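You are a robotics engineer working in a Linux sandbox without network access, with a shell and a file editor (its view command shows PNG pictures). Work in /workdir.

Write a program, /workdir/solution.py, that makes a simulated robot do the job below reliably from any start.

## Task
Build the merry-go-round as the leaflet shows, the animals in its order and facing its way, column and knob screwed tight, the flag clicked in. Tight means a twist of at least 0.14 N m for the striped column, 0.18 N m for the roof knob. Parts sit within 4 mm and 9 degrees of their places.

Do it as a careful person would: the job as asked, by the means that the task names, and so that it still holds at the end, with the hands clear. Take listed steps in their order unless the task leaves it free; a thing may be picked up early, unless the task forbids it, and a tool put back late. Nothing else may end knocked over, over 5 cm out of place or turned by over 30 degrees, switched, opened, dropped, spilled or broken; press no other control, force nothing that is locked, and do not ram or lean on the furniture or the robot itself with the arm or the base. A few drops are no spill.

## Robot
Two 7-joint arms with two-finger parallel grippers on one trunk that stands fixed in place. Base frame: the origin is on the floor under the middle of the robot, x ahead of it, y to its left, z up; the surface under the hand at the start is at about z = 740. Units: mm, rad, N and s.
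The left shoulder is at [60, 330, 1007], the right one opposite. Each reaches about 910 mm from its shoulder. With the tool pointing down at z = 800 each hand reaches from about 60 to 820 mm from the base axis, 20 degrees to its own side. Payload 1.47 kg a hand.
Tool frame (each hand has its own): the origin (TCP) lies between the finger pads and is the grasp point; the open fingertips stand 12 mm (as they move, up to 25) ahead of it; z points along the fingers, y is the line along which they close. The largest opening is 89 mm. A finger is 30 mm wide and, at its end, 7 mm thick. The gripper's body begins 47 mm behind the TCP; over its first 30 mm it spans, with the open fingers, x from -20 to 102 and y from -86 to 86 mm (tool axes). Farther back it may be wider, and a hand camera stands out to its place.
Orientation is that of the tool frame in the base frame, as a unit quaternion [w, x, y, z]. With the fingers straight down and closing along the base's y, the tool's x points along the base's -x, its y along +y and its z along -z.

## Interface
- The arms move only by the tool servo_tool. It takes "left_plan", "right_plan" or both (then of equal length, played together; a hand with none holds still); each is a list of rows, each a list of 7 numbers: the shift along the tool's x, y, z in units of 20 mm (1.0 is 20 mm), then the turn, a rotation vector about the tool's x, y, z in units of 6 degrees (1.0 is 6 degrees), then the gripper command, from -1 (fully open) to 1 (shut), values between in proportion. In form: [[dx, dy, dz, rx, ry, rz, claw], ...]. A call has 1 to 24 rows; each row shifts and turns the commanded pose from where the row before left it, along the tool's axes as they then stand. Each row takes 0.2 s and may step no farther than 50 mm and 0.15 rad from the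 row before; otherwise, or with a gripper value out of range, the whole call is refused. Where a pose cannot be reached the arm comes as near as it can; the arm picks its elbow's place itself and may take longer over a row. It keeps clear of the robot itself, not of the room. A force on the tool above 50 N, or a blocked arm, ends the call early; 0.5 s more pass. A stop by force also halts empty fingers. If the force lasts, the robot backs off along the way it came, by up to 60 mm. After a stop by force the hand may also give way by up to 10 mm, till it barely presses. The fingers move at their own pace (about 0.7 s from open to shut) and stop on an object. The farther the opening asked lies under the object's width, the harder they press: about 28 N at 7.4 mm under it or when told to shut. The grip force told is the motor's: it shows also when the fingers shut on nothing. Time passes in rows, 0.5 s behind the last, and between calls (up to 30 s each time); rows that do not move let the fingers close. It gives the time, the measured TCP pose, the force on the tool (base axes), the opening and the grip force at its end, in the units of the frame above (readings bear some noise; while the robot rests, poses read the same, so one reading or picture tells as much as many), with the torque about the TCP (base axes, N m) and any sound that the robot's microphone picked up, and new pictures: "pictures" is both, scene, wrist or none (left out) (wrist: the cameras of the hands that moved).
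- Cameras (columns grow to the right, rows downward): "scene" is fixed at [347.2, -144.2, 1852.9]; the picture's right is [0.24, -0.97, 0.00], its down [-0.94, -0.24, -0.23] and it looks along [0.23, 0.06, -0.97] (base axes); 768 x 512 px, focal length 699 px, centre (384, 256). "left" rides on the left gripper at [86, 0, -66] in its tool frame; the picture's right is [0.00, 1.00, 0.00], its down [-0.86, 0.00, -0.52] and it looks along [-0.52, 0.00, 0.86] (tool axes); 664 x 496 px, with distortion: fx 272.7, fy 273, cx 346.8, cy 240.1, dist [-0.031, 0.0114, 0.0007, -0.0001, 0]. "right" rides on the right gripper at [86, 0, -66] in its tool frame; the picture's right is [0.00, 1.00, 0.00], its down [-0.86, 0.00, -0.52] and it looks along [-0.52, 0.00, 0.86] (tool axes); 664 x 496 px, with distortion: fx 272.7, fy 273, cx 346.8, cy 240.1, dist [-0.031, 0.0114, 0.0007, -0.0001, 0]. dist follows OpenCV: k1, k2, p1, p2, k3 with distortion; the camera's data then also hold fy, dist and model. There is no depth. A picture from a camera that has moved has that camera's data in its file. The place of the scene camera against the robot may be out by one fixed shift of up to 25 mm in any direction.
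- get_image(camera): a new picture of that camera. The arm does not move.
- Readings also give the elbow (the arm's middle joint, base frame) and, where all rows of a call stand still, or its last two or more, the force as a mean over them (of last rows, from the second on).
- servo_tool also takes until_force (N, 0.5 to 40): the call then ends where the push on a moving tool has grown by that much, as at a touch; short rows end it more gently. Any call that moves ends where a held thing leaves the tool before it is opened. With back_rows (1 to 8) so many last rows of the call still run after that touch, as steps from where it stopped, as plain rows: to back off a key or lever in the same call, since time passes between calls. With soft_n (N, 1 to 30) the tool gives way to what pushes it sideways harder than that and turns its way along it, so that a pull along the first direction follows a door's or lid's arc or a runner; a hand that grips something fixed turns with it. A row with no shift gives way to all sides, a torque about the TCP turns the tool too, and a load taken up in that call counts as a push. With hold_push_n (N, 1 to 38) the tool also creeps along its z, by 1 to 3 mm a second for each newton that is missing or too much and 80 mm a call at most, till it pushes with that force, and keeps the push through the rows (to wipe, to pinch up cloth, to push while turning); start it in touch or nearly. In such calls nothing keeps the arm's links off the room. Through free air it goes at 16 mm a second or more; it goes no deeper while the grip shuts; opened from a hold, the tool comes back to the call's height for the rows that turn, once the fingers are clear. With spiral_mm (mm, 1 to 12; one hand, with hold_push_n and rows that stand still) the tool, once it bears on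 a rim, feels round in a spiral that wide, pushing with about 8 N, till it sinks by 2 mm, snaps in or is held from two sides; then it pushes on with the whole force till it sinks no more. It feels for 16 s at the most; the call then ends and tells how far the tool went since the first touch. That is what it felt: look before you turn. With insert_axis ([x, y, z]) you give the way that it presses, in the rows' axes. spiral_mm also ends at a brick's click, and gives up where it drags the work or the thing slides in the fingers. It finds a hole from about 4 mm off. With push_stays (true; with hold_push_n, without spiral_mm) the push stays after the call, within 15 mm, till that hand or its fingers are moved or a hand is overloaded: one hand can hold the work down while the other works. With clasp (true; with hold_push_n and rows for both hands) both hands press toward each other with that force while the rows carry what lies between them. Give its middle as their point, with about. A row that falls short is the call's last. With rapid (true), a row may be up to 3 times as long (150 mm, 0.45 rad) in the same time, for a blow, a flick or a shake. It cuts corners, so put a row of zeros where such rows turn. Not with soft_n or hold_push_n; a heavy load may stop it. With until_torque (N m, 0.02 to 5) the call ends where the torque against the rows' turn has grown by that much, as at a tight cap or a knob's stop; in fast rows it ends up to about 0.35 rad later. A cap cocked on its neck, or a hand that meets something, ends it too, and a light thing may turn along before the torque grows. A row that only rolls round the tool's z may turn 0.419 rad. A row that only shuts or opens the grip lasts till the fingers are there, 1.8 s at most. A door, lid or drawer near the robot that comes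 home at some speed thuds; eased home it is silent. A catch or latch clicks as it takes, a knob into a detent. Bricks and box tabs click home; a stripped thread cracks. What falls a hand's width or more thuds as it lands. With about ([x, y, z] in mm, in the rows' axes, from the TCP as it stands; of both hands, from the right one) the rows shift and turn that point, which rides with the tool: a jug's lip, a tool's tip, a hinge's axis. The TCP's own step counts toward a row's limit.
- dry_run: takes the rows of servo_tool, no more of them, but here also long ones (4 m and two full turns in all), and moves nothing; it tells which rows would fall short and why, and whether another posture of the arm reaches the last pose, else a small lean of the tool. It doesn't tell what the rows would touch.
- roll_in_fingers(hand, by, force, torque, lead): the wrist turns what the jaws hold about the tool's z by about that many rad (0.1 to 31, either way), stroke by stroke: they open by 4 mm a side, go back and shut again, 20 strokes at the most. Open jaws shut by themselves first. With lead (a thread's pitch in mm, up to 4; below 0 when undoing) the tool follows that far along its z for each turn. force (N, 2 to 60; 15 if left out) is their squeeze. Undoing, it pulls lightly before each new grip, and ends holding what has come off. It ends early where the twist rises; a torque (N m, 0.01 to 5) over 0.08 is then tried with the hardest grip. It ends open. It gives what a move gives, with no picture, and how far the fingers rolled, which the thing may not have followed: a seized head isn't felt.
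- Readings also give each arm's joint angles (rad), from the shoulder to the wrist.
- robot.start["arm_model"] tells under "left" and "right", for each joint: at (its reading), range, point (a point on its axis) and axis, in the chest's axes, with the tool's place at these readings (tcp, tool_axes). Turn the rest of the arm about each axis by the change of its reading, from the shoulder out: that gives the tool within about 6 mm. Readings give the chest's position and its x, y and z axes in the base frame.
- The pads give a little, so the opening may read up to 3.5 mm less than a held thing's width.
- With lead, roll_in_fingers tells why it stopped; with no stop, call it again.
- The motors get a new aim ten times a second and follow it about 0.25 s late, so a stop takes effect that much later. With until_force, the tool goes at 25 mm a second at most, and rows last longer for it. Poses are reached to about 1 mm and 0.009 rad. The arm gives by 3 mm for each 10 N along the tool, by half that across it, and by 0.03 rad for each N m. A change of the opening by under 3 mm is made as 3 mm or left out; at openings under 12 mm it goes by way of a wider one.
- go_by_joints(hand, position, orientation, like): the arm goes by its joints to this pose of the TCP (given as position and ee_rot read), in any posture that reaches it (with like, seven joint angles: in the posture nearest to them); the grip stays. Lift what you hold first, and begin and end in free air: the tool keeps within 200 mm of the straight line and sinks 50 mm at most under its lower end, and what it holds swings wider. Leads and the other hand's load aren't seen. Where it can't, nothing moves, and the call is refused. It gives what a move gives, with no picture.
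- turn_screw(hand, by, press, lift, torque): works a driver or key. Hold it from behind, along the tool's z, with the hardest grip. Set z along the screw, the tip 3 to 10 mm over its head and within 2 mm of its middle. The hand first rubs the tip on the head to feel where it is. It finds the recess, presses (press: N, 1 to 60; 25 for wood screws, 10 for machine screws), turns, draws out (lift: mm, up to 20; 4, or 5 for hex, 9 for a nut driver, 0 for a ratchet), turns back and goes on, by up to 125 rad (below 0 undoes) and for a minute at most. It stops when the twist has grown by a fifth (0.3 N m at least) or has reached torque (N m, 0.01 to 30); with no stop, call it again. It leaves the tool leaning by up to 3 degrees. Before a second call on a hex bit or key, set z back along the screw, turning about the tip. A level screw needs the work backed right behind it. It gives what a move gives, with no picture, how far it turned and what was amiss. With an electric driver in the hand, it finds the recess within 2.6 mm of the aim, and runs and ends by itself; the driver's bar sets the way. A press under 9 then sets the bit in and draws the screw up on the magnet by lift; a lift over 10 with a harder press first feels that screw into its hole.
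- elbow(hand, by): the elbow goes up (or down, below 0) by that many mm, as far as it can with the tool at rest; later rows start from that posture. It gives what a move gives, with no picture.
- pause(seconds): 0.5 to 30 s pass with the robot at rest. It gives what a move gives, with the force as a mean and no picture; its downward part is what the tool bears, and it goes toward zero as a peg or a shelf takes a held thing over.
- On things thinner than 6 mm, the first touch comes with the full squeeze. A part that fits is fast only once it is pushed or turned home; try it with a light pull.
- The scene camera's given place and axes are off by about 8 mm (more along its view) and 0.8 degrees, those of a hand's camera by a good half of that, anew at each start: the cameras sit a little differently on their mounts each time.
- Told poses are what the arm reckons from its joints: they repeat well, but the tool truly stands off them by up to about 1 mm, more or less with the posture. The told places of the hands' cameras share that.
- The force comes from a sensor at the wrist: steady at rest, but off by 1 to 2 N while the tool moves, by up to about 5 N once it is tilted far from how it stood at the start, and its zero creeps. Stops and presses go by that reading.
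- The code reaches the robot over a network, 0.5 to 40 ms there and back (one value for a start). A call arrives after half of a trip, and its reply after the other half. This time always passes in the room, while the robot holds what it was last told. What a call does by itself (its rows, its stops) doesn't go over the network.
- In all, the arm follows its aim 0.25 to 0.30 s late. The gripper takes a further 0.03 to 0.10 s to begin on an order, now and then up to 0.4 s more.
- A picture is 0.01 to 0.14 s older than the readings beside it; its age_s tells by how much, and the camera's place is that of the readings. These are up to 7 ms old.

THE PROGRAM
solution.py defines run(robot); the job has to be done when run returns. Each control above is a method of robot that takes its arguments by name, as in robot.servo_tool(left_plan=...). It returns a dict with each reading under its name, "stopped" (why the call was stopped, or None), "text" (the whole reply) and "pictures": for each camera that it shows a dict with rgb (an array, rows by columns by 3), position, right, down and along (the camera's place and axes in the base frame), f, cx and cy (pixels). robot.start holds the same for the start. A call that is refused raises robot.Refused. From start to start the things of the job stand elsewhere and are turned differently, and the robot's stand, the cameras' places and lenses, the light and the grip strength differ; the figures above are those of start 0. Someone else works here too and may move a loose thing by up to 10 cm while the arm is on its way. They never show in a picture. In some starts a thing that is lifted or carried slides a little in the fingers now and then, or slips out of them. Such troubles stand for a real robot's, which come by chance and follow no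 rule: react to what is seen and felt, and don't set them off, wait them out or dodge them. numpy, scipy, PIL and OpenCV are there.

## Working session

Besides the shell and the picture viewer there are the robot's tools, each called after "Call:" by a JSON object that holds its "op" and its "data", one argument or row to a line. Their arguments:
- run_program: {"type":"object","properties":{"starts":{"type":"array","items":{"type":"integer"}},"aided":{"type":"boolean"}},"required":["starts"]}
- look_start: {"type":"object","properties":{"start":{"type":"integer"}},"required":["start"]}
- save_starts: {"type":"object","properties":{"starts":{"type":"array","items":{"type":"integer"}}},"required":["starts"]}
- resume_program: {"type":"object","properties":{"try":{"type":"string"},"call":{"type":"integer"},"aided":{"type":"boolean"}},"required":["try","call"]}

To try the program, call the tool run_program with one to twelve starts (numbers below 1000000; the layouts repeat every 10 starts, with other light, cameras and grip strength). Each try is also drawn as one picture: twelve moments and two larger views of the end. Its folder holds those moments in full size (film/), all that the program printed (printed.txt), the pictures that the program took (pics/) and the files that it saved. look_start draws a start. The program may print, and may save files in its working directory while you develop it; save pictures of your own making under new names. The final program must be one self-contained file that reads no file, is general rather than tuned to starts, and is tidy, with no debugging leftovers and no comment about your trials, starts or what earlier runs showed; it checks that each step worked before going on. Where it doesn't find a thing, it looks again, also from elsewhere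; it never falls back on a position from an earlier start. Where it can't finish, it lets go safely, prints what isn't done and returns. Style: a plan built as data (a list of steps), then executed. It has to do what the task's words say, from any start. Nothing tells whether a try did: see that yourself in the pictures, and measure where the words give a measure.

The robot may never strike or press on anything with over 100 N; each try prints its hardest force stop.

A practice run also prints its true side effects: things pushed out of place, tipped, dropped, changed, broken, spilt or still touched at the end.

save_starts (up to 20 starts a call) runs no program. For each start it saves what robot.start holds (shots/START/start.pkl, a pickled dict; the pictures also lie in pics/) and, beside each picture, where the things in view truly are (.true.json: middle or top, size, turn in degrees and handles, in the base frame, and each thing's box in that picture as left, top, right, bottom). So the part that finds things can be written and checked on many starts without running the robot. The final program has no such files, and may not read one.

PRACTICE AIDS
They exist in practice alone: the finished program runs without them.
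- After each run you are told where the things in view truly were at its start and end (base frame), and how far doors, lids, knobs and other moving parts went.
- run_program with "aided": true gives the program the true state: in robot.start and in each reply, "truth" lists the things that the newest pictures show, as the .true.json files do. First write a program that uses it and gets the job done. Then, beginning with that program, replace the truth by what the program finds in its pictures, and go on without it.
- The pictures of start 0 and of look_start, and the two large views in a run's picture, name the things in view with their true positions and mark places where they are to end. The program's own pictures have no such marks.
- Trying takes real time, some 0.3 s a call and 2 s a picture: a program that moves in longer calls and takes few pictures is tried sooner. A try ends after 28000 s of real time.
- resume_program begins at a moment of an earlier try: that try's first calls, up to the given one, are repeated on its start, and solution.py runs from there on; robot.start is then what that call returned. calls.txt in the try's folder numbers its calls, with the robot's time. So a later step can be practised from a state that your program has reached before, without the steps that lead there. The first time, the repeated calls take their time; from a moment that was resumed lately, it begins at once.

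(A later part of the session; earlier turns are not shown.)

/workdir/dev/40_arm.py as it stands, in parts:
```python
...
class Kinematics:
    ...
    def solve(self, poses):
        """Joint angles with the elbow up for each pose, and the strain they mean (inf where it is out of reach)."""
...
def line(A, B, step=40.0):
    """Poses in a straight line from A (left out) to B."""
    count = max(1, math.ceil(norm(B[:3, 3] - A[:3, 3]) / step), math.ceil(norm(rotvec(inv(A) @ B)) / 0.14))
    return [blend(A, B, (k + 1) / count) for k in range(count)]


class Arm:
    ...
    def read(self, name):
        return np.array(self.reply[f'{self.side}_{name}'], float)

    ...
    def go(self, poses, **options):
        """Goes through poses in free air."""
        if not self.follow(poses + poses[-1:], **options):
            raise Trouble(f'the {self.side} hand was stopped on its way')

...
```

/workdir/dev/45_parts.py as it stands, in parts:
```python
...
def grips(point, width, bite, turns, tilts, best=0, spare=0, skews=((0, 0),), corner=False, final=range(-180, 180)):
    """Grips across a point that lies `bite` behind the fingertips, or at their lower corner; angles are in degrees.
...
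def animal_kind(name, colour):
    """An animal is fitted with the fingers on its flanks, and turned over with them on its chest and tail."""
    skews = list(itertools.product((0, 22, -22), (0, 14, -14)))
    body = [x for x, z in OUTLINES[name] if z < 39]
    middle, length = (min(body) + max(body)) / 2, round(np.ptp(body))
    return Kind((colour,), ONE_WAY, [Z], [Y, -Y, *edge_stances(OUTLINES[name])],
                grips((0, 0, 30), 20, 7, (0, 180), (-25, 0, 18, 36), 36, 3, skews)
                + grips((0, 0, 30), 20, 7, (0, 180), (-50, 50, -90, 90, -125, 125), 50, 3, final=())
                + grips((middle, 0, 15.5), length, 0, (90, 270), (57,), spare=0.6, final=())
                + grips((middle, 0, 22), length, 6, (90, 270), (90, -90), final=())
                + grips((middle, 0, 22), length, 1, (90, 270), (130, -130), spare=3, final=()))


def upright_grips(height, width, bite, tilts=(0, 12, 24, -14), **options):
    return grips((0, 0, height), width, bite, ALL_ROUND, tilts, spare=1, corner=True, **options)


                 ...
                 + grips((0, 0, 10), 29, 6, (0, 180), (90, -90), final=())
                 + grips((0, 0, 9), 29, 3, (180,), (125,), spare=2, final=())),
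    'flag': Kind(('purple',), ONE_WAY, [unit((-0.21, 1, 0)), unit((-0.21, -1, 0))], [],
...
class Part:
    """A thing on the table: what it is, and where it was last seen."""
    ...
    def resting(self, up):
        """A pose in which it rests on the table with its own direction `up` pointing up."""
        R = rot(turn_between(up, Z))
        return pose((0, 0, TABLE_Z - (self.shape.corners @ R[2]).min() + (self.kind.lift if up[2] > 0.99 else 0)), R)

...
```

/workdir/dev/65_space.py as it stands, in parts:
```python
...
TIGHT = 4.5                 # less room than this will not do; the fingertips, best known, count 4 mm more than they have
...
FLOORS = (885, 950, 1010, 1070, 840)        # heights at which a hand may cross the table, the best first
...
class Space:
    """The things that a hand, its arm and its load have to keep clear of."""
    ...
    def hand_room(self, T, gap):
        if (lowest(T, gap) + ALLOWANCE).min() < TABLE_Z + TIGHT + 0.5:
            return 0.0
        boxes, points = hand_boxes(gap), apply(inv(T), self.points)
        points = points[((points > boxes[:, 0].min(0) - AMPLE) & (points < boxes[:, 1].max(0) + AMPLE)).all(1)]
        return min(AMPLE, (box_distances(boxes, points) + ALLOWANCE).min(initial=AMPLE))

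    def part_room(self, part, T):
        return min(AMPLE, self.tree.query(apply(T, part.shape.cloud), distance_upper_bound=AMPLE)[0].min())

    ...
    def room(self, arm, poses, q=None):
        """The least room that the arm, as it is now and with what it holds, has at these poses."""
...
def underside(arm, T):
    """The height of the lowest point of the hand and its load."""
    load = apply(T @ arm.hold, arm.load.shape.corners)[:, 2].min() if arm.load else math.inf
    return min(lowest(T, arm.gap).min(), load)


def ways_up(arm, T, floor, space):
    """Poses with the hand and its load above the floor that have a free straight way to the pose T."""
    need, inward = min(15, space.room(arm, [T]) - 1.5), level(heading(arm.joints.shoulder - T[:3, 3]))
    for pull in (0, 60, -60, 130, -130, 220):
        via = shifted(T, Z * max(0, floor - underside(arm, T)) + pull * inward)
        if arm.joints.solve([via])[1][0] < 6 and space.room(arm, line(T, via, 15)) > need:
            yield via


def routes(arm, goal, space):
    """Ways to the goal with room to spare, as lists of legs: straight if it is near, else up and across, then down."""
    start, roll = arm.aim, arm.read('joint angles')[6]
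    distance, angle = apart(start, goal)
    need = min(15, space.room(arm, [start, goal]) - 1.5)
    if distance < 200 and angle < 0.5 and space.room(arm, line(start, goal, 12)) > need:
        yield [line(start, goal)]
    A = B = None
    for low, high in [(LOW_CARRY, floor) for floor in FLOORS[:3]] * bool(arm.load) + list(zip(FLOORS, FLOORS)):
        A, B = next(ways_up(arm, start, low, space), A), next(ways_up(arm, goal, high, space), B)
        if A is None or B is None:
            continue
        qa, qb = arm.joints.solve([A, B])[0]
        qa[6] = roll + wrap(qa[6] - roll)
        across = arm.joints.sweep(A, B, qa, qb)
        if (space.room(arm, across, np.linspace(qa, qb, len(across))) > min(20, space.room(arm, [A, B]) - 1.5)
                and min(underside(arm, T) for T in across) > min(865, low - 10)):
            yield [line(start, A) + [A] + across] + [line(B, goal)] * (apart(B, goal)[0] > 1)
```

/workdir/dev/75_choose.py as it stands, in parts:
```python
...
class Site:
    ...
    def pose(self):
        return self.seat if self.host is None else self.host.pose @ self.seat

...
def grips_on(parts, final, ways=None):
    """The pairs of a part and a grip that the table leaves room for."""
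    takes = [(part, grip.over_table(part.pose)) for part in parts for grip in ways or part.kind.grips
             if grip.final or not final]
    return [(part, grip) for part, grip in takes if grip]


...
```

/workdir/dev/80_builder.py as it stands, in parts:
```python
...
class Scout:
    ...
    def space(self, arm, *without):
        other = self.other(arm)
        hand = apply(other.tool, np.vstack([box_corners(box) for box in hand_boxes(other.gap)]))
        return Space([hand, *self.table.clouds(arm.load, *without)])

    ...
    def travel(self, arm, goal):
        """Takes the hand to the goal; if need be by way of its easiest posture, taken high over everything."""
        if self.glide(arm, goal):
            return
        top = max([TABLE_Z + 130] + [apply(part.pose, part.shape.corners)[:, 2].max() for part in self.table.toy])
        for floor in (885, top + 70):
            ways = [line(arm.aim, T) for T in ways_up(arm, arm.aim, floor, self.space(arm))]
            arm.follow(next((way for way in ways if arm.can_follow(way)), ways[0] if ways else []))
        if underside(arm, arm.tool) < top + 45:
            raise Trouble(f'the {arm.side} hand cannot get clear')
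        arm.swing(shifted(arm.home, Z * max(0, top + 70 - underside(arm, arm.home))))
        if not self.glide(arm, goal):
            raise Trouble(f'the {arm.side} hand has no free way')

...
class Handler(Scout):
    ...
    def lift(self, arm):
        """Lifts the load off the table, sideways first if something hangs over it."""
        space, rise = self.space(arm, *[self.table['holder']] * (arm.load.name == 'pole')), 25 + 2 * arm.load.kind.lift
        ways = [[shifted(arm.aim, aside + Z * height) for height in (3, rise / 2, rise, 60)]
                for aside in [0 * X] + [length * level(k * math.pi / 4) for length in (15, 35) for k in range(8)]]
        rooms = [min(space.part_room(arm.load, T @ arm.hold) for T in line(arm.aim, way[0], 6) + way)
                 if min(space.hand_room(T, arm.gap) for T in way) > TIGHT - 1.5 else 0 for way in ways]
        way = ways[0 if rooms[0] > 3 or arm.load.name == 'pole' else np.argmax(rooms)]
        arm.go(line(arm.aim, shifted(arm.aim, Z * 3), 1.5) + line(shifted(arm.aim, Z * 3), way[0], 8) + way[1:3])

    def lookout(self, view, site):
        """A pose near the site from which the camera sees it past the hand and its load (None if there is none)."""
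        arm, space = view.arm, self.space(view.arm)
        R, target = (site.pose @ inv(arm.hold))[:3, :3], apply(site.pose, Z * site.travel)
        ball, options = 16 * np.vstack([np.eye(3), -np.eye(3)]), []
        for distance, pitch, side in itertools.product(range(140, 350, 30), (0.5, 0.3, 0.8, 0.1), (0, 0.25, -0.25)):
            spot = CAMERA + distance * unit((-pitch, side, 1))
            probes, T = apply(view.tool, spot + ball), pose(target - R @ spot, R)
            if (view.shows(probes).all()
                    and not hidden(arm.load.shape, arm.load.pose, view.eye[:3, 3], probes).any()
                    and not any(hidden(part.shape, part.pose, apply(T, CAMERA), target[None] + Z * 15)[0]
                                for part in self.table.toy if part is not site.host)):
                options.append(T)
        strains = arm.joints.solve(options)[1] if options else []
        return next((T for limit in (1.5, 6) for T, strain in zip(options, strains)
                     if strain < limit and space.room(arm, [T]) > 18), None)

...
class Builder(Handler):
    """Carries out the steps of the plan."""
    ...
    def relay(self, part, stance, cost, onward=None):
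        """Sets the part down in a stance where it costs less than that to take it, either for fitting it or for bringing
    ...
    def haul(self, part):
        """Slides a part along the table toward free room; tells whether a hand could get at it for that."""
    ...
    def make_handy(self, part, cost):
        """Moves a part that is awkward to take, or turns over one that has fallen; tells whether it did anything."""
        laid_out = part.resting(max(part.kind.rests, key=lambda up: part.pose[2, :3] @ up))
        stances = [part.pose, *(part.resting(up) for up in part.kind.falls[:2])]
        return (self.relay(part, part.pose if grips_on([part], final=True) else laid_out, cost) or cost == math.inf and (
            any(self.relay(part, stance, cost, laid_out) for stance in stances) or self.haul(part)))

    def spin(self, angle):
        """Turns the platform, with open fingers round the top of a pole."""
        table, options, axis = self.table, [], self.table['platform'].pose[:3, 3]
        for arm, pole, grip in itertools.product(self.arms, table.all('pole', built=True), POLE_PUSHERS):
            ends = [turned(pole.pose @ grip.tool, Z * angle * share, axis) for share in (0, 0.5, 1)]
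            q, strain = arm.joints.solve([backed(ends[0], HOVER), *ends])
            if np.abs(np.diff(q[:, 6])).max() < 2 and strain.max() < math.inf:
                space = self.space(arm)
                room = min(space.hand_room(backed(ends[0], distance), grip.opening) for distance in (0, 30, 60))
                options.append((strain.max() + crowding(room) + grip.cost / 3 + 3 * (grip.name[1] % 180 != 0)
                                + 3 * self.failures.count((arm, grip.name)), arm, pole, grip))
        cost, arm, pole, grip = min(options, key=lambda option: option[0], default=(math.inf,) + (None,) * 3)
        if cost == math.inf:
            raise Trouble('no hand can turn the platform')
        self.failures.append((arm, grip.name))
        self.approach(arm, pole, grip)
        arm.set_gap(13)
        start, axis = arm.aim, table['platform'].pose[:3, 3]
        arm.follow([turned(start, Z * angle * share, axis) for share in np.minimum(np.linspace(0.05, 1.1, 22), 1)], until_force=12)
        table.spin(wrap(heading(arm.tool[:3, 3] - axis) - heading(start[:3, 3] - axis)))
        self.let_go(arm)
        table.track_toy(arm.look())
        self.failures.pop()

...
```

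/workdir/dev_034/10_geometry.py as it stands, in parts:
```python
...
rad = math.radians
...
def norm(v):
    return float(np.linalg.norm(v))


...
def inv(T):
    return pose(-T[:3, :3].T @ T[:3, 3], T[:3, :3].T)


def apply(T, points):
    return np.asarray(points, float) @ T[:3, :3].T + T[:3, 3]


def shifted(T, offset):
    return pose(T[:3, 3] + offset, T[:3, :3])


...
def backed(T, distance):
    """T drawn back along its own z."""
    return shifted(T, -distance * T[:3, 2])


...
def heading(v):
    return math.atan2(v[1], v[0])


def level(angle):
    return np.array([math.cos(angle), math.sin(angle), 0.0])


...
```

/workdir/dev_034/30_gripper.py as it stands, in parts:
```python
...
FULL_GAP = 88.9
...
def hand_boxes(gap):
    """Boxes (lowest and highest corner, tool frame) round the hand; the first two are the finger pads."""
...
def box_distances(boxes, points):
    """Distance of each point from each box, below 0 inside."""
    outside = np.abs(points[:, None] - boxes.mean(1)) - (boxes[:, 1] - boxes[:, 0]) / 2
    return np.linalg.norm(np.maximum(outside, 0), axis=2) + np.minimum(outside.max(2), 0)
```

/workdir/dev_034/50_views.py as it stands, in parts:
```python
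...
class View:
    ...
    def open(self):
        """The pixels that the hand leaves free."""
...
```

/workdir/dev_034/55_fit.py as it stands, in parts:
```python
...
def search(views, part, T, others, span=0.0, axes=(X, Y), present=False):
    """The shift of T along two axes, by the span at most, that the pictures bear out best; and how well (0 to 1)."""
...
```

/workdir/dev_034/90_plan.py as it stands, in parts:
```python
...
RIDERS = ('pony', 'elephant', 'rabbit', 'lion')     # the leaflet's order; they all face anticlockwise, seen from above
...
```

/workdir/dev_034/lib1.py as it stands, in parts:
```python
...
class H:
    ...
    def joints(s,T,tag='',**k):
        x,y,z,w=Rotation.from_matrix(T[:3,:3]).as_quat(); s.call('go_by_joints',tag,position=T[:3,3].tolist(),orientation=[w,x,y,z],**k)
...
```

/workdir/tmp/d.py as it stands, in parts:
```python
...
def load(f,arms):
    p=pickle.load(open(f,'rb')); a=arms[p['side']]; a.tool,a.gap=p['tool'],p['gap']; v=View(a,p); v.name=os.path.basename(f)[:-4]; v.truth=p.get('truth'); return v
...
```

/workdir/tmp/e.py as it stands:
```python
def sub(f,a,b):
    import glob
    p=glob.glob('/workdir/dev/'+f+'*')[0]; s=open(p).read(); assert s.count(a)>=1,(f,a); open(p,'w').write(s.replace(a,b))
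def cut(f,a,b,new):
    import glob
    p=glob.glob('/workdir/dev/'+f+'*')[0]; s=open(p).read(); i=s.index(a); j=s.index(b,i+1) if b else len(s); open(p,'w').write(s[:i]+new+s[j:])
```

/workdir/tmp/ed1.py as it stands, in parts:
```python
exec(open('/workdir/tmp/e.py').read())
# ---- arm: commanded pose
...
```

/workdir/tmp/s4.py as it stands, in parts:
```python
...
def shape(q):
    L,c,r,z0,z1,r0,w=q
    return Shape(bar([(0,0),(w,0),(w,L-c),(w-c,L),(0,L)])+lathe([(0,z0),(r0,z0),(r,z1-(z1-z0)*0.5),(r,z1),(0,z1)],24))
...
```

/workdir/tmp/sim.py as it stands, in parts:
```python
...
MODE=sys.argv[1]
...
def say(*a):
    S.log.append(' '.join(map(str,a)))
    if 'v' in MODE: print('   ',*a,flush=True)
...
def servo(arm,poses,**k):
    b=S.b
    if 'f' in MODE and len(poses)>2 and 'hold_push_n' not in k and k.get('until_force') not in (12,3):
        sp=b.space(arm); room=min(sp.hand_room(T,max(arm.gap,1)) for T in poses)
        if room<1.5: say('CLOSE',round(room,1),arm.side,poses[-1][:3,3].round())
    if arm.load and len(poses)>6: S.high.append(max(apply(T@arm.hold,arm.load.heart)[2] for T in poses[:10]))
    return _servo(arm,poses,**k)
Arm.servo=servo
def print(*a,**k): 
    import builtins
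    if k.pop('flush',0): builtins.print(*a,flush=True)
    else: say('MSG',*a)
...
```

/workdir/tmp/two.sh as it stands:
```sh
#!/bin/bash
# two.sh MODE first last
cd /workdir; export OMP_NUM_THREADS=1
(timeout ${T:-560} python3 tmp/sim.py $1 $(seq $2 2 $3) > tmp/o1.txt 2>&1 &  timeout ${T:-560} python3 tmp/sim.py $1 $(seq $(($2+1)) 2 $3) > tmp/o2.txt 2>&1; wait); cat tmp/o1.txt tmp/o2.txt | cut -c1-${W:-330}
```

```bash
cd /workdir && python3 - <<'E'
s=open('tmp/sim.py').read()
s=s.replace("def print(*a,**k)","""_glide=Builder.glide
def glide(b,arm,goal):
    r=_glide(b,arm,goal)
    if not r and 'g' in MODE:
        sp=b.space(arm); f=lambda T:f'{T[:3,3].round()} z{T[:3,2].round(1)} x{T[:3,0].round(1)} q{arm.joints.solve([T])[0][0].round(1)} s{arm.joints.solve([T])[1][0]:.1f} room {sp.room(arm,[T]):.0f} up {[len(list(ways_up(arm,T,z,sp))) for z in FLOORS]}'
        say('NOGLIDE routes',len(list(routes(arm,goal,sp))),'q',arm.read('joint angles').round(1),'\\n      from',f(arm.aim),'\\n      to',f(goal))
    return r
Builder.glide=glide
def print(*a,**k)""")
open('tmp/sim.py','w').write(s)
E
export OMP_NUM_THREADS=1; (python3 tmp/sim.py fvg 2 > tmp/o1.txt & python3 tmp/sim.py fvg 0 4 5 > tmp/o2.txt; wait); grep -A2 NOGLIDE tmp/o1.txt | head -12; echo;  grep -B1 -A2 NOGLIDE tmp/o2.txt
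```

```text
    NOGLIDE routes 0 q [-0.1  0.8  0.   1.   0.2  1.3  1.5] 
      from [737. 347. 901.] z[ 0.  -0.2 -1. ] x[-0.1  1.  -0.2] q[-0.1  0.8  0.   1.   0.2  1.3  1.5] s0.2 room 30 up [3, 3, 2, 2, 4] 
      to [610. -82. 934.] z[ 0.1  0.2 -1. ] x[-0.6 -0.7 -0.2] q[ 0.7  0.9 -0.   0.8 -0.2  1.4 -1.5] s0.6 room 18 up [0, 0, 0, 0, 1]
--
    NOGLIDE routes 0 q [-0.7 -0.5 -0.1  2.4  0.9  1.6 -1.9] 
      from [ 380.  400. 1100.] z[ 0.4 -0.7 -0.6] x[ 0.3 -0.5  0.8] q[-0.7 -0.5 -0.1  2.4  0.9  1.6 -1.9] s0.4 room 30 up [6, 6, 6, 6, 6] 
      to [610. -82. 934.] z[ 0.1  0.2 -1. ] x[-0.6 -0.7 -0.2] q[ 0.7  0.9 -0.   0.8 -0.2  1.4 -1.5] s0.6 room 18 up [0, 0, 0, 0, 1]
    NOGLIDE routes 0 q [-0.7 -0.5 -0.1  2.4  0.9  1.6 -1.9] 
      from [ 380.  400. 1100.] z[ 0.4 -0.7 -0.6] x[ 0.3 -0.5  0.8] q[-0.7 -0.5 -0.1  2.4  0.9  1.6 -1.9] s0.4 room 30 up [6, 6, 6, 6, 6] 
      to [610. -82. 934.] z[ 0.1  0.2 -1. ] x[-0.6 -0.7 -0.2] q[ 0.7  0.9 -0.   0.8 -0.2  1.4 -1.5] s0.6 room 18 up [0, 0, 0, 0, 1]
--
    NOGLIDE routes 0 q [-0.7 -0.5 -0.1  2.4  0.9  1.6 -1.9] 

    pick pole l (10, 0, -12, 0, 0)
    NOGLIDE routes 0 q [0.1 0.8 0.1 1.1 0.1 1.2 1.7] 
      from [724. 162. 900.] z[ 0.  -0.2 -1. ] x[-0.   1.  -0.2] q[0.2 0.8 0.  1.1 0.2 1.2 1.7] s0.3 room 30 up [4, 3, 2, 2, 4] 
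      to [590. -82. 934.] z[ 0.1  0.2 -1. ] x[-0.3 -0.9 -0.2] q[ 0.7  0.9 -0.   0.8 -0.2  1.5 -1.2] s0.7 room 18 up [0, 0, 0, 0, 1]
--
    pick column r (32, 180, 75, 0, 0)
    NOGLIDE routes 2 q [-1.2 -1.5  1.7  2.7 -0.1 -1.   1.6] 
      from [499. -52. 895.] z[ 0.9  0.3 -0.3] x[0.2 0.1 1. ] q[ 0.8  0.6  0.   2.6  0.4 -1.3 -0. ] s0.6 room 26 up [2, 2, 1, 3, 2] 
      to [ 555.  -33. 1020.] z[ 0.  0. -1.] x[0.8 0.6 0. ] q[ 0.5  0.3  0.   1.4  0.   1.4 -0.1] s0.0 room 30 up [5, 5, 5, 4, 5]
--
    pick pole l (10, 0, -12, 0, 0)
    NOGLIDE routes 0 q [-0.   0.8  0.1  1.  -0.3  1.3 -1.5] 
      from [742. 350. 900.] z[ 0.   0.2 -1. ] x[-0.1 -1.  -0.2] q[ 0.1  0.8 -0.   1.  -0.2  1.3 -1.6] s0.3 room 30 up [3, 3, 2, 2, 4] 
      to [590. -75. 934.] z[ 0.1  0.2 -1. ] x[-0.3 -0.9 -0.2] q[ 0.7  0.9 -0.   0.9 -0.2  1.5 -1.2] s0.5 room 18 up [0, 0, 0, 0, 1]
--
    pick bearing ring r (48, 0, -14, 0, 0)
    NOGLIDE routes 0 q [ 1.3 -0.5 -1.   2.2 -0.5  1.3 -2.6] 
      from [461. 283. 997.] z[ 0.  0. -1.] x[-1. -0. -0.] q[ 0.1 -0.2  0.   2.2  0.   1.2 -3. ] sinf room 30 up [0, 0, 0, 0, 0] 
      to [ 380.  400. 1100.] z[ 0.4 -0.7 -0.6] x[ 0.3 -0.5  0.8] q[-0.7 -0.5 -0.1  2.4  0.9  1.6 -1.9] s0.4 room 30 up [6, 6, 6, 6, 6]
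--
    pick column r (32, 190, 75, 0, 0)
    NOGLIDE routes 2 q [ 0.8  0.6  0.   2.4  0.7 -1.2 -0.1] 
      from [531. -41. 895.] z[ 1.   0.2 -0.3] x[0.3 0.  1. ] q[ 0.8  0.6  0.   2.4  0.7 -1.2 -0.1] s0.4 room 27 up [1, 1, 2, 4, 2] 
      to [ 591.  -31. 1020.] z[ 0.  0. -1.] x[0.9 0.3 0. ] q[ 0.5  0.5 -0.   1.2  0.   1.4  0.2] s0.0 room 30 up [4, 4, 4, 4, 4]
```

```bash
cd /workdir && python3 - <<'E'
exec(open('/workdir/tmp/e.py').read())
cut('65','    need, inward = min','def routes','''    need, inward = min(15, space.room(arm, [T]) - 1.5), heading(arm.joints.shoulder - T[:3, 3])
    vias = [shifted(T, Z * max(0, floor - underside(arm, T)) + pull * level(inward + rad(side)))
            for pull, side in ((0, 0), (60, 0), (-60, 0), (130, 0), (80, 55), (80, -55), (-130, 0), (220, 0))]
    for via, strain in zip(vias, arm.joints.solve(vias)[1]):
        if strain < 6 and space.room(arm, line(T, via, 15)) > need:
            yield via


''')
sub('80','''                     if strain < limit and space.room(arm, [T]) > 18), None)''','''                     if strain < limit and space.room(arm, [T]) > 18 and list(ways_up(arm, T, FLOORS[1], space))), None)''')
sub('80','for floor in (885, top + 70):','for floor in (FLOORS[0], top + 70):')
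E
tmp/two.sh fm 10 29
```

```text
10 ok {'relay True': 1, 'haul True': 1, 'spin': 1, 'CLOSE': 1} worst inf rows 2541 high 935 84s
     CLOSE 0.0 left [378. 126. 766.]
12 ok {'relay True': 2, 'spin': 3, 'swing': 2, 'SHORT': 2, 'CLOSE': 1} worst inf rows 2437 high 918 64s
     CLOSE 0.0 right [ 393. -187.  765.]
14 ok {'swing': 1, 'CLOSE': 1} worst 4.0 rows 2042 high 930 48s
     CLOSE 0.5 right [589. -88. 958.]
16 ok {'relay True': 2} worst inf rows 2240 high 912 58s
18 ok {'haul True': 1, 'CLOSE': 1} worst 4.2 rows 2261 high 933 52s
     CLOSE 0.5 right [ 668. -192.  771.]
20 ok {'relay True': 1} worst inf rows 2320 high 919 52s
22 ok {'relay True': 1, 'spin': 2, 'swing': 1, 'CLOSE': 1} worst inf rows 2373 high 918 62s
     CLOSE 0.0 right [ 393. -187.  765.]
24 ok {'swing': 1} worst 3.2 rows 2016 high 926 46s
26 ok {'relay True': 1} worst inf rows 2254 high 920 44s
28 ok {'haul True': 1, 'CLOSE': 1} worst 4.2 rows 2251 high 934 39s
     CLOSE 0.5 right [ 668. -192.  771.]
11 ok {'spin': 1} worst 5.5 rows 2125 high 935 56s
13 ok {'relay True': 1} worst inf rows 2269 high 921 50s
15 ok {'spin': 1, 'swing': 1, 'CLOSE': 1} worst 3.9 rows 2151 high 933 40s
     CLOSE 0.7 right [556.  25. 958.]
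17 ok {'spin': 4} worst 4.0 rows 2513 high 915 59s
19 ok {} worst 5.4 rows 2009 high 923 52s
21 ok {} worst 5.7 rows 2089 high 934 54s
23 ok {'relay True': 1} worst inf rows 2269 high 918 57s
25 ok {'spin': 1, 'swing': 1} worst 3.8 rows 2126 high 928 42s
27 ok {'spin': 4} worst 2.9 rows 2522 high 915 49s
29 ok {} worst 4.7 rows 2062 high 923 42s
```

```bash
cd /workdir && export OMP_NUM_THREADS=1; python3 tmp/sim.py fmv 14 | grep -B2 -A1 CLOSE | head -5; T=500 tmp/two.sh d 100 119
```

```text
    arrange flag 3.5
    pick flag r (16, 282, 102, 0, 0)
    CLOSE 0.5 right [589. -88. 958.]
14 ok {'swing': 1, 'CLOSE': 1} worst 4.0 rows 2042 high 930 45s
     CLOSE 0.5 right [589. -88. 958.]
100 ok {'DROP': 7, 'relay True': 2, 'haul True': 1, 'spin': 1, 'MSG': 7} worst inf rows 3573 high 922 85s
101 ok {'DROP': 6, 'relay True': 3, 'haul True': 1, 'spin': 1, 'MSG': 6} worst inf rows 3356 high 924 69s
103 ok {'DROP': 8, 'relay True': 34, 'haul True': 1, 'spin': 1, 'MSG': 12} worst inf rows 5618 high 867 166s
    FAIL lion [380.  80.] up[0. 1. 0.] z114 x-156 arrange lion 3.2 | pick lion l (20, 0, 36, 0, 0) | DROP lion [781. 472.] up[0. 1. 0.] z-21 x69 | MSG lion: dropped | arrange lion inf | relay False [781. 472.] up[0. 1. 0.] z-21 x69 | pick lion l (63, 270, 130, 0, 0)
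```

```bash
cd /workdir && export OMP_NUM_THREADS=1; python3 - <<'E'
s=open('tmp/sim.py').read()
s=s.replace("if room<1.5: say('CLOSE',round(room,1),arm.side,poses[-1][:3,3].round())","""if room<1.5:
            T=min(poses,key=lambda T:sp.hand_room(T,max(arm.gap,1))); d,n=min((box_distances(hand_boxes(arm.gap),apply(inv(T),apply(p.pose,p.shape.cloud))).min(),p.name) for p in b.table.parts if p.pose is not None and p is not arm.load)
            if room!=0: say('CLOSE',round(room,1),arm.side,T[:3,3].round(),n,round(d,1),[round(sp.hand_room(T,max(arm.gap,1))) for T in poses])""")
open('tmp/sim.py','w').write(s)
E
cat > tmp/q2.py <<'E'
import os; os.environ['UPTO']='99'
exec(open('/workdir/tmp/d.py').read())
for name in RIDERS+('knob','flag','pole'):
    p=Part(name); p.lost_at=0
    for T in p.stances:
        p.pose=shifted(T,(500,0,0)); sp=Space([apply(p.pose,p.shape.cloud)])
        o={}
        for _,g in grips_on([p],False):
            P=p.pose@g.pick; o.setdefault(g.name[:1]+g.name[2:3],[]).append(round(min(sp.hand_room(backed(P,d),g.opening) for d in (0,20,45))))
        print(name,T[2,:3].round(1),' '.join(f'{k[0]}/{k[1]}:{max(v)}' for k,v in o.items()))
E
(python3 tmp/sim.py fmv 14 | grep  CLOSE | head -1 & python3 tmp/q2.py > tmp/o2.txt; wait); cat tmp/o2.txt
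```

```text
    CLOSE 0.5 right [570. -58. 966.] crown ring -3.5 [1, 2, 7, 15, 17, 17]
pony [0. 0. 1.] 20/-25:12 20/0:13 20/18:13 20/36:12 20/50:9 62/57:6
pony [0. 1. 0.] 62/57:6 62/-90:9 62/90:9 62/-130:0 62/130:11
pony [ 0. -1.  0.] 62/57:6 62/90:9 62/-90:9 62/130:11 62/-130:0
pony [0.8 0.  0.6] 20/-25:11 20/0:13 20/18:13 20/36:9 20/-50:7 20/-90:7 20/50:7 20/90:7 20/125:7
pony [-1.   0.   0.3] 20/36:12 20/-25:12 20/0:0 20/50:9 20/90:7 20/125:7 20/-50:9 20/-90:7
pony [-0.8  0.  -0.6] 20/90:7 20/125:7 20/-50:0 20/-90:7 20/-125:7 62/130:0 62/-130:0
pony [ 0.5  0.  -0.8] 20/-90:7 20/-125:7 20/125:7
elephant [0. 0. 1.] 20/-25:12 20/0:12 20/18:12 20/36:12 20/50:9 58/57:5
elephant [0. 1. 0.] 58/57:5 58/-90:7 58/90:7 58/-130:0 58/130:11
elephant [ 0. -1.  0.] 58/57:5 58/90:7 58/-90:7 58/130:11 58/-130:0
elephant [1.  0.  0.1] 20/-25:10 20/36:0 20/-50:6 20/-90:7 20/-125:7 20/50:6 20/90:7 20/125:7
elephant [-1.   0.   0.3] 20/36:12 20/-25:12 20/0:10 20/50:9 20/90:8 20/125:7 20/-50:9 20/-90:8
elephant [ 0.3  0.  -1. ] 20/-125:7 20/125:7 58/-130:10
rabbit [0. 0. 1.] 20/-25:12 20/0:13 20/18:12 20/36:12 20/50:8 67/57:11
rabbit [0. 1. 0.] 67/57:11 67/-90:11 67/90:11 67/130:11
rabbit [ 0. -1.  0.] 67/57:11 67/90:11 67/-90:11 67/130:11
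rabbit [1.  0.  0.2] 20/-25:12 20/0:0 20/36:12 20/-50:7 20/-90:7 20/-125:0 20/50:7 20/90:7 20/125:7
rabbit [-1.   0.   0.2] 20/36:12 20/-25:12 20/50:8 20/90:7 20/125:7 20/-50:8 20/-90:7 20/-125:7
rabbit [-0.8  0.  -0.6] 20/90:7 20/125:7 20/-50:0 20/-90:7 20/-125:7
rabbit [ 0.6  0.  -0.8] 20/-90:7 20/-125:7 20/125:7
lion [0. 0. 1.] 20/-25:12 20/0:11 20/18:12 20/36:10 20/50:7 63/57:5
lion [0. 1. 0.] 63/57:4 63/-90:6 63/90:6 63/-130:0 63/130:11
lion [ 0. -1.  0.] 63/57:5 63/90:6 63/-90:6 63/130:11 63/-130:0
lion [1.  0.  0.2] 20/-25:12 20/36:9 20/-50:7 20/-90:7 20/-125:7 20/50:7 20/90:7 20/125:7
lion [-1.   0.   0.3] 20/36:10 20/-25:11 20/0:11 20/50:7 20/90:7 20/125:7 20/-50:7 20/-90:7
lion [ 0.1  0.  -1. ] 20/-125:7 63/130:0 63/-130:10
knob [0. 0. 1.] 29/0:11 29/15:11 29/30:11 29/-15:11 29/57:11 29/-33:11
knob [1. 0. 0.] 29/57:11 29/-33:11 29/-90:11 29/90:11 29/125:11
knob [ 0.  0. -1.] 
flag [-0.2  1.   0. ] 16/90:10 16/78:7 16/102:9 16/-90:10 16/-78:7 16/-102:9
flag [-0.2 -1.   0. ] 16/90:8 16/78:7 16/102:7 16/-90:8 16/-78:7 16/-102:7
pole [0. 0. 1.] 10/-25:11 10/-12:11 10/0:11 10/12:11 10/25:11 10/40:11 10/55:11 10/70:11 10/90:11 10/60:11 10/75:11 10/91:11
pole [ 1.  0. -0.] 10/60:11 10/75:11 10/91:11
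```

```bash
cd /workdir && python3 - <<'E'
exec(open('/workdir/tmp/e.py').read())
cut('45','''                + grips((middle, 0, 15.5)''','def upright_grips','''                + [replace(grip, opening=FULL_GAP) for height, bite, tilts, spare in
                   ((15.5, 0, (57,), 0.6), (22, 6, (90, -90), 0), (22, 1, (-123, 147), 5))
                   for grip in grips((middle, 0, height), length, bite, (90, 270), tilts, spare=spare, final=())])


''')
sub('45','''grips((0, 0, 9), 29, 3, (180,), (125,), spare=2, final=())),''','''grips((0, 0, 9), 29, 2, (180,), (147,), spare=2, final=())
                 + grips((0, 0, 9), 29, 2, (0,), (-123,), spare=2, final=())),''')
sub('80','for up in part.kind.falls[:2])]','for up in part.kind.falls)]')
cut('80','''        ways = [[shifted(arm.aim, aside''','    def lookout','''        start, back = arm.aim, -arm.aim[:3, 2] / max(-arm.aim[2, 2], 0.5) * (1, 1, 0)
        asides = [0 * X] + [length * level(k * math.pi / 4) for length in (15, 35) for k in range(8)]
        ways = [[shifted(start, aside + slant * height + Z * height) for height in (3, rise / 2, rise, 60)]
                for aside in asides for slant in (0 * X, back)]
        rooms = [min(space.part_room(arm.load, T @ arm.hold) for T in line(start, way[0], 6) + way)
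                 * (min(space.hand_room(T, arm.gap) for T in way) > TIGHT - 1.5) for way in ways]
        racked = arm.load.name == 'pole' and arm.load.pose[2, 2] > 0.9
        way = ways[0 if rooms[0] > 3 or racked else np.argmax(rooms) if max(rooms) else 1]
        arm.go(line(start, shifted(start, Z * 3), 1.5) + line(shifted(start, Z * 3), way[0], 8) + way[1:3])

''')
E
export OMP_NUM_THREADS=1; python3 tmp/q2.py | grep -E '^(knob|lion|eleph)'; (timeout 400 python3 tmp/sim.py dv 102 > tmp/o1.txt & timeout 400 python3 tmp/sim.py dv 103 > tmp/o2.txt; wait); grep -v 'pick\|MSG' tmp/o1.txt | cut -c1-80 | sed 's/    //g' | tr '\n' ';' | cut -c1-3500; echo; tail -3 tmp/o2.txt
```

```text
elephant [0. 0. 1.] 20/-25:12 20/0:12 20/18:12 20/36:12 20/50:9 58/57:13
elephant [0. 1. 0.] 58/57:13 58/-90:14 58/90:14 58/-123:19
elephant [ 0. -1.  0.] 58/57:13 58/90:14 58/-90:14 58/-123:19
elephant [1.  0.  0.1] 20/-25:10 20/36:0 20/-50:6 20/-90:7 20/-125:7 20/50:6 20/90:7 20/125:7
elephant [-1.   0.   0.3] 20/36:12 20/-25:12 20/0:10 20/50:9 20/90:8 20/125:7 20/-50:9 20/-90:8
elephant [ 0.3  0.  -1. ] 20/-125:7 20/125:7 58/-123:18 58/147:22
lion [0. 0. 1.] 20/-25:12 20/0:11 20/18:12 20/36:10 20/50:7 63/57:10
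lion [0. 1. 0.] 63/57:10 63/-90:11 63/90:11 63/-123:16
lion [ 0. -1.  0.] 63/57:10 63/90:11 63/-90:11 63/-123:16
lion [1.  0.  0.2] 20/-25:12 20/36:9 20/-50:7 20/-90:7 20/-125:7 20/50:7 20/90:7 20/125:7
lion [-1.   0.   0.3] 20/36:10 20/-25:11 20/0:11 20/50:7 20/90:7 20/125:7 20/-50:7 20/-90:7
lion [ 0.1  0.  -1. ] 20/-125:7 63/-123:15 63/147:18
knob [0. 0. 1.] 29/0:11 29/15:11 29/30:11 29/-15:11 29/57:11 29/-33:11
knob [1. 0. 0.] 29/57:11 29/-33:11 29/-90:11 29/90:11 29/147:11 29/-123:11
knob [ 0.  0. -1.] 29/147:11 29/-123:11
arrange bearing ring 1.4;DROP bearing ring [ 614. -442.] up[0. 0. 1.] z0 x65;arrange bearing ring 1.3;arrange platform 0.9;DROP platform [407. 123.] up[0. 0. 1.] z0 x22;arrange platform 0.9;arrange column 1.6;arrange pole 1.2;DROP pole [615. 200.] up[ 1.  0. -0.] z-129 x-129;arrange pole 1.6;arrange pole 1.5;arrange pole 2.3;arrange pole 7.5;spin 45;arrange pole 5.7;arrange pony 3.6;DROP pony [275. 382.] up[0.8 0.  0.6] z36 x-144;arrange pony 2.6;arrange elephant 4.2;arrange rabbit 4.7;spin 90;arrange rabbit 4.1;spin 45;arrange rabbit 2.3;DROP rabbit [807. 534.] up[ 0.6  0.  -0.8] z-61 x-61;arrange rabbit inf;relay False [807. 534.] up[ 0.6  0.  -0.8] z-61 x-61;relay False [807. 534.] up[ 0.6  0.  -0.8] z-61 x-61;relay False [807. 534.] up[ 0.6  0.  -0.8] z-61 x-61;relay False [807. 534.] up[ 0.6  0.  -0.8] z-61 x-61;relay False [807. 534.] up[ 0.6  0.  -0.8] z-61 x-61;relay False [807. 534.] up[ 0.6  0.  -0.8] z-61 x-61;relay False [807. 534.] up[ 0.6  0.  -0.8] z-61 x-61;relay False [807. 534.] up[ 0.6  0.  -0.8] z-61 x-61;haul True;arrange rabbit inf;relay False [677. 459.] up[ 0.6  0.  -0.8] z-61 x-61;relay False [677. 459.] up[ 0.6  0.  -0.8] z-61 x-61;relay False [677. 459.] up[ 0.6  0.  -0.8] z-61 x-61;relay False [677. 459.] up[ 0.6  0.  -0.8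] z-61 x-61;relay True [380. 120.] up[1.  0.  0.2] z90 x-90;arrange rabbit 3.8;arrange lion 4.1;DROP lion [616. 172.] up[ 0.1  0.  -1. ] z-74 x-74;arrange lion inf;relay False [616. 172.] up[ 0.1  0.  -1. ] z-74 x-74;relay False [616. 172.] up[ 0.1  0.  -1. ] z-74 x-74;relay True [380. 120.] up[0. 1. 0.] z0 x90;arrange lion inf;relay True [380. 120.] up[0. 0. 1.] z0 x180;arrange lion 3.3;arrange roof 0.7;DROP roof [ 417. -347.] up[0. 0. 1.] z0 x-83;arrange roof 0.8;arrange crown ring 0.9;arrange knob 1.1;DROP knob [ 672. -219.] up[ 0.  0. -1.] z-174 x-174;arrange knob inf;relay False [ 672. -219.] up[ 0.  0. -1.] z-174 x-174;relay False [ 672. -219.] up[ 0.  0. -1.] z-174 x-174;relay True [ 380. -180.] up[1. 0. 0.] z135 x-45;arrange knob inf;relay True [ 380. -180.] up[0. 0. 1.] z0 x-135;arrange knob 1.0;arrange flag inf;relay True [ 380. -180.] up[-0.2  1.  -0. ] z96 x-174;arrange flag 3.0;

    arrange flag 3.0
    pick flag r (16, 78, 90, 0, 0)
103 ok {'DROP': 8, 'relay True': 4, 'haul True': 1, 'spin': 1, 'MSG': 8} worst inf rows 3684 high 918 89s
```

```bash
cd /workdir && python3 - <<'E'
exec(open('/workdir/tmp/e.py').read())
cut('80','''        laid_out = part.resting(''','    def spin','''        kind = part.kind
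        handy = part.resting(max(kind.falls if kind.lift else kind.rests, key=lambda up: part.pose[2, :3] @ up))
        if self.relay(part, handy, cost):
            return True
        stances = [part.pose, *(part.resting(up) for up in kind.falls)]
        return cost == math.inf and (any(self.relay(part, stance, cost, handy) for stance in stances) or self.haul(part))

''')
E
grep -E 'Moved' runs/0{29,30,31,34}*/log.txt | cut -c1-100 | head -30
cat > tmp/mv2.py <<'E'
import pickle,glob,re,numpy as np,sys
for d in sorted(glob.glob('/workdir/runs/03[014]_start*')):
    fs=sorted(glob.glob(d+'/v*.pkl'),key=lambda f:int(re.search(r'v(\d+)',f)[1]))
    last={}; o=[]
    for f in fs:
        p=pickle.load(open(f,'rb'))
        for t in p['truth'] or []:
            n=t['name']; c=np.array(t['centre'])
            if 'pole' in n and 'square' in n: continue
            if n in last and 6<np.linalg.norm(c-last[n])<130 and abs(c[2]-last[n][2])<1.5: o.append(f"{n}@{f.split('/v')[-1][:-4]} {(c-last[n])[:2]}")
            last[n]=c
    print(d[-11:],len(fs),o[:5],sorted(last) if d.endswith('31_start0') else '')
E
python3 tmp/mv2.py
```

```text
runs/029_start9/log.txt: 129  !! Moved the column has been moved
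runs/029_start9/log.txt: 133  !! Moved the column has been moved
runs/029_start9/log.txt: 137  !! Moved the column has been moved
runs/029_start9/log.txt: 141  !! Moved the column has been moved
runs/029_start9/log.txt: 145  !! Moved the column has been moved
runs/029_start9/log.txt: 149  !! Moved the column has been moved
runs/029_start9/log.txt: 153  !! Moved the column has been moved
runs/029_start9/log.txt: 157  !! Moved the column has been moved
runs/029_start9/log.txt: 163  !! Moved the column has been moved
runs/029_start9/log.txt: 167  !! Moved the column has been moved
runs/029_start9/log.txt: 171  !! Moved the column has been moved
runs/029_start9/log.txt: 175  !! Moved the column has been moved
runs/029_start9/log.txt: 179  !! Moved the column has been moved
runs/029_start9/log.txt: 183  !! Moved the column has been moved
runs/029_start9/log.txt: 187  !! Moved the column has been moved
runs/029_start9/log.txt: 191  !! Moved the column has been moved
runs/029_start9/log.txt: 197  !! Moved the column has been moved
runs/029_start9/log.txt: 201  !! Moved the column has been moved
runs/029_start9/log.txt: 205  !! Moved the column has been moved
runs/029_start9/log.txt: 209  !! Moved the column has been moved
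runs/029_start9/log.txt: 213  !! Moved the column has been moved
runs/029_start9/log.txt: 217  !! Moved the column has been moved
runs/029_start9/log.txt: 221  !! Moved the column has been moved
runs/029_start9/log.txt: 225  !! Moved the column has been moved
runs/029_start9/log.txt: 231  !! Moved the column has been moved
runs/029_start9/log.txt: 235  !! Moved the column has been moved
runs/029_start9/log.txt: 239  !! Moved the column has been moved
runs/029_start9/log.txt: 243  !! Moved the column has been moved
runs/029_start9/log.txt: 247  !! Moved the column has been moved
runs/029_start9/log.txt: 251  !! Moved the column has been moved
/030_start3 91 [] 
/030_start4 99 [] 
/030_start7 456 ['merry-go-round base@351 [-49. -77.]', 'bearing ring@351 [-50. -78.]', 'round platform@351 [-50. -77.]', 'striped column@351 [-49. -77.]'] 
/030_start9 116 ['bearing ring@79 [ 64. -70.]'] 
/031_start0 38 [] ['bearing ring', 'crown ring', 'merry-go-round base', 'peg flag', 'roof knob', 'round platform', 'striped column', 'striped roof', 'wooden elephant', 'wooden lion', 'wooden pony', 'wooden rabbit']
/031_start1 123 [] 
/031_start2 121 ['wooden pony@318 [-14.  87.]', 'wooden pony@330 [88. 21.]', 'wooden pony@412 [ 19. -88.]', 'wooden elephant@412 [87. 25.]', 'wooden rabbit@412 [-19.  88.]'] 
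/031_start5 116 ['striped column@79 [ 57. -80.]', 'wooden pony@314 [-40.  80.]', 'merry-go-round base@597 [-16. -17.]', 'bearing ring@597 [-16. -18.]', 'round platform@597 [-16. -18.]'] 
/031_start6 115 [] 
/031_start8 110 ['roof knob@642 [ -6. -12.]'] 
034_start30 119 ['wooden pony@354 [-37.  83.]', 'wooden pony@416 [-84. -32.]', 'wooden elephant@416 [ 37. -79.]'] 
034_start31 17 [] 
034_start32 111 ['bearing ring@93 [ 42. -70.]'] 
034_start33 14 [] 
034_start34 15 [] 
034_start35 102 [] 
034_start36 129 ['striped roof@494 [-52. -31.]'] 
034_start37 18 [] 
034_start38 17 [] 
034_start39 115 [] 
034_start40 14 [] 
034_start47 137 ['bearing ring@102 [ 39. -15.]', 'wooden pony@378 [-18.  85.]', 'wooden pony@390 [85. 27.]', 'wooden pony@402 [-84. -24.]', 'wooden pony@414 [83. 24.]'] 
```

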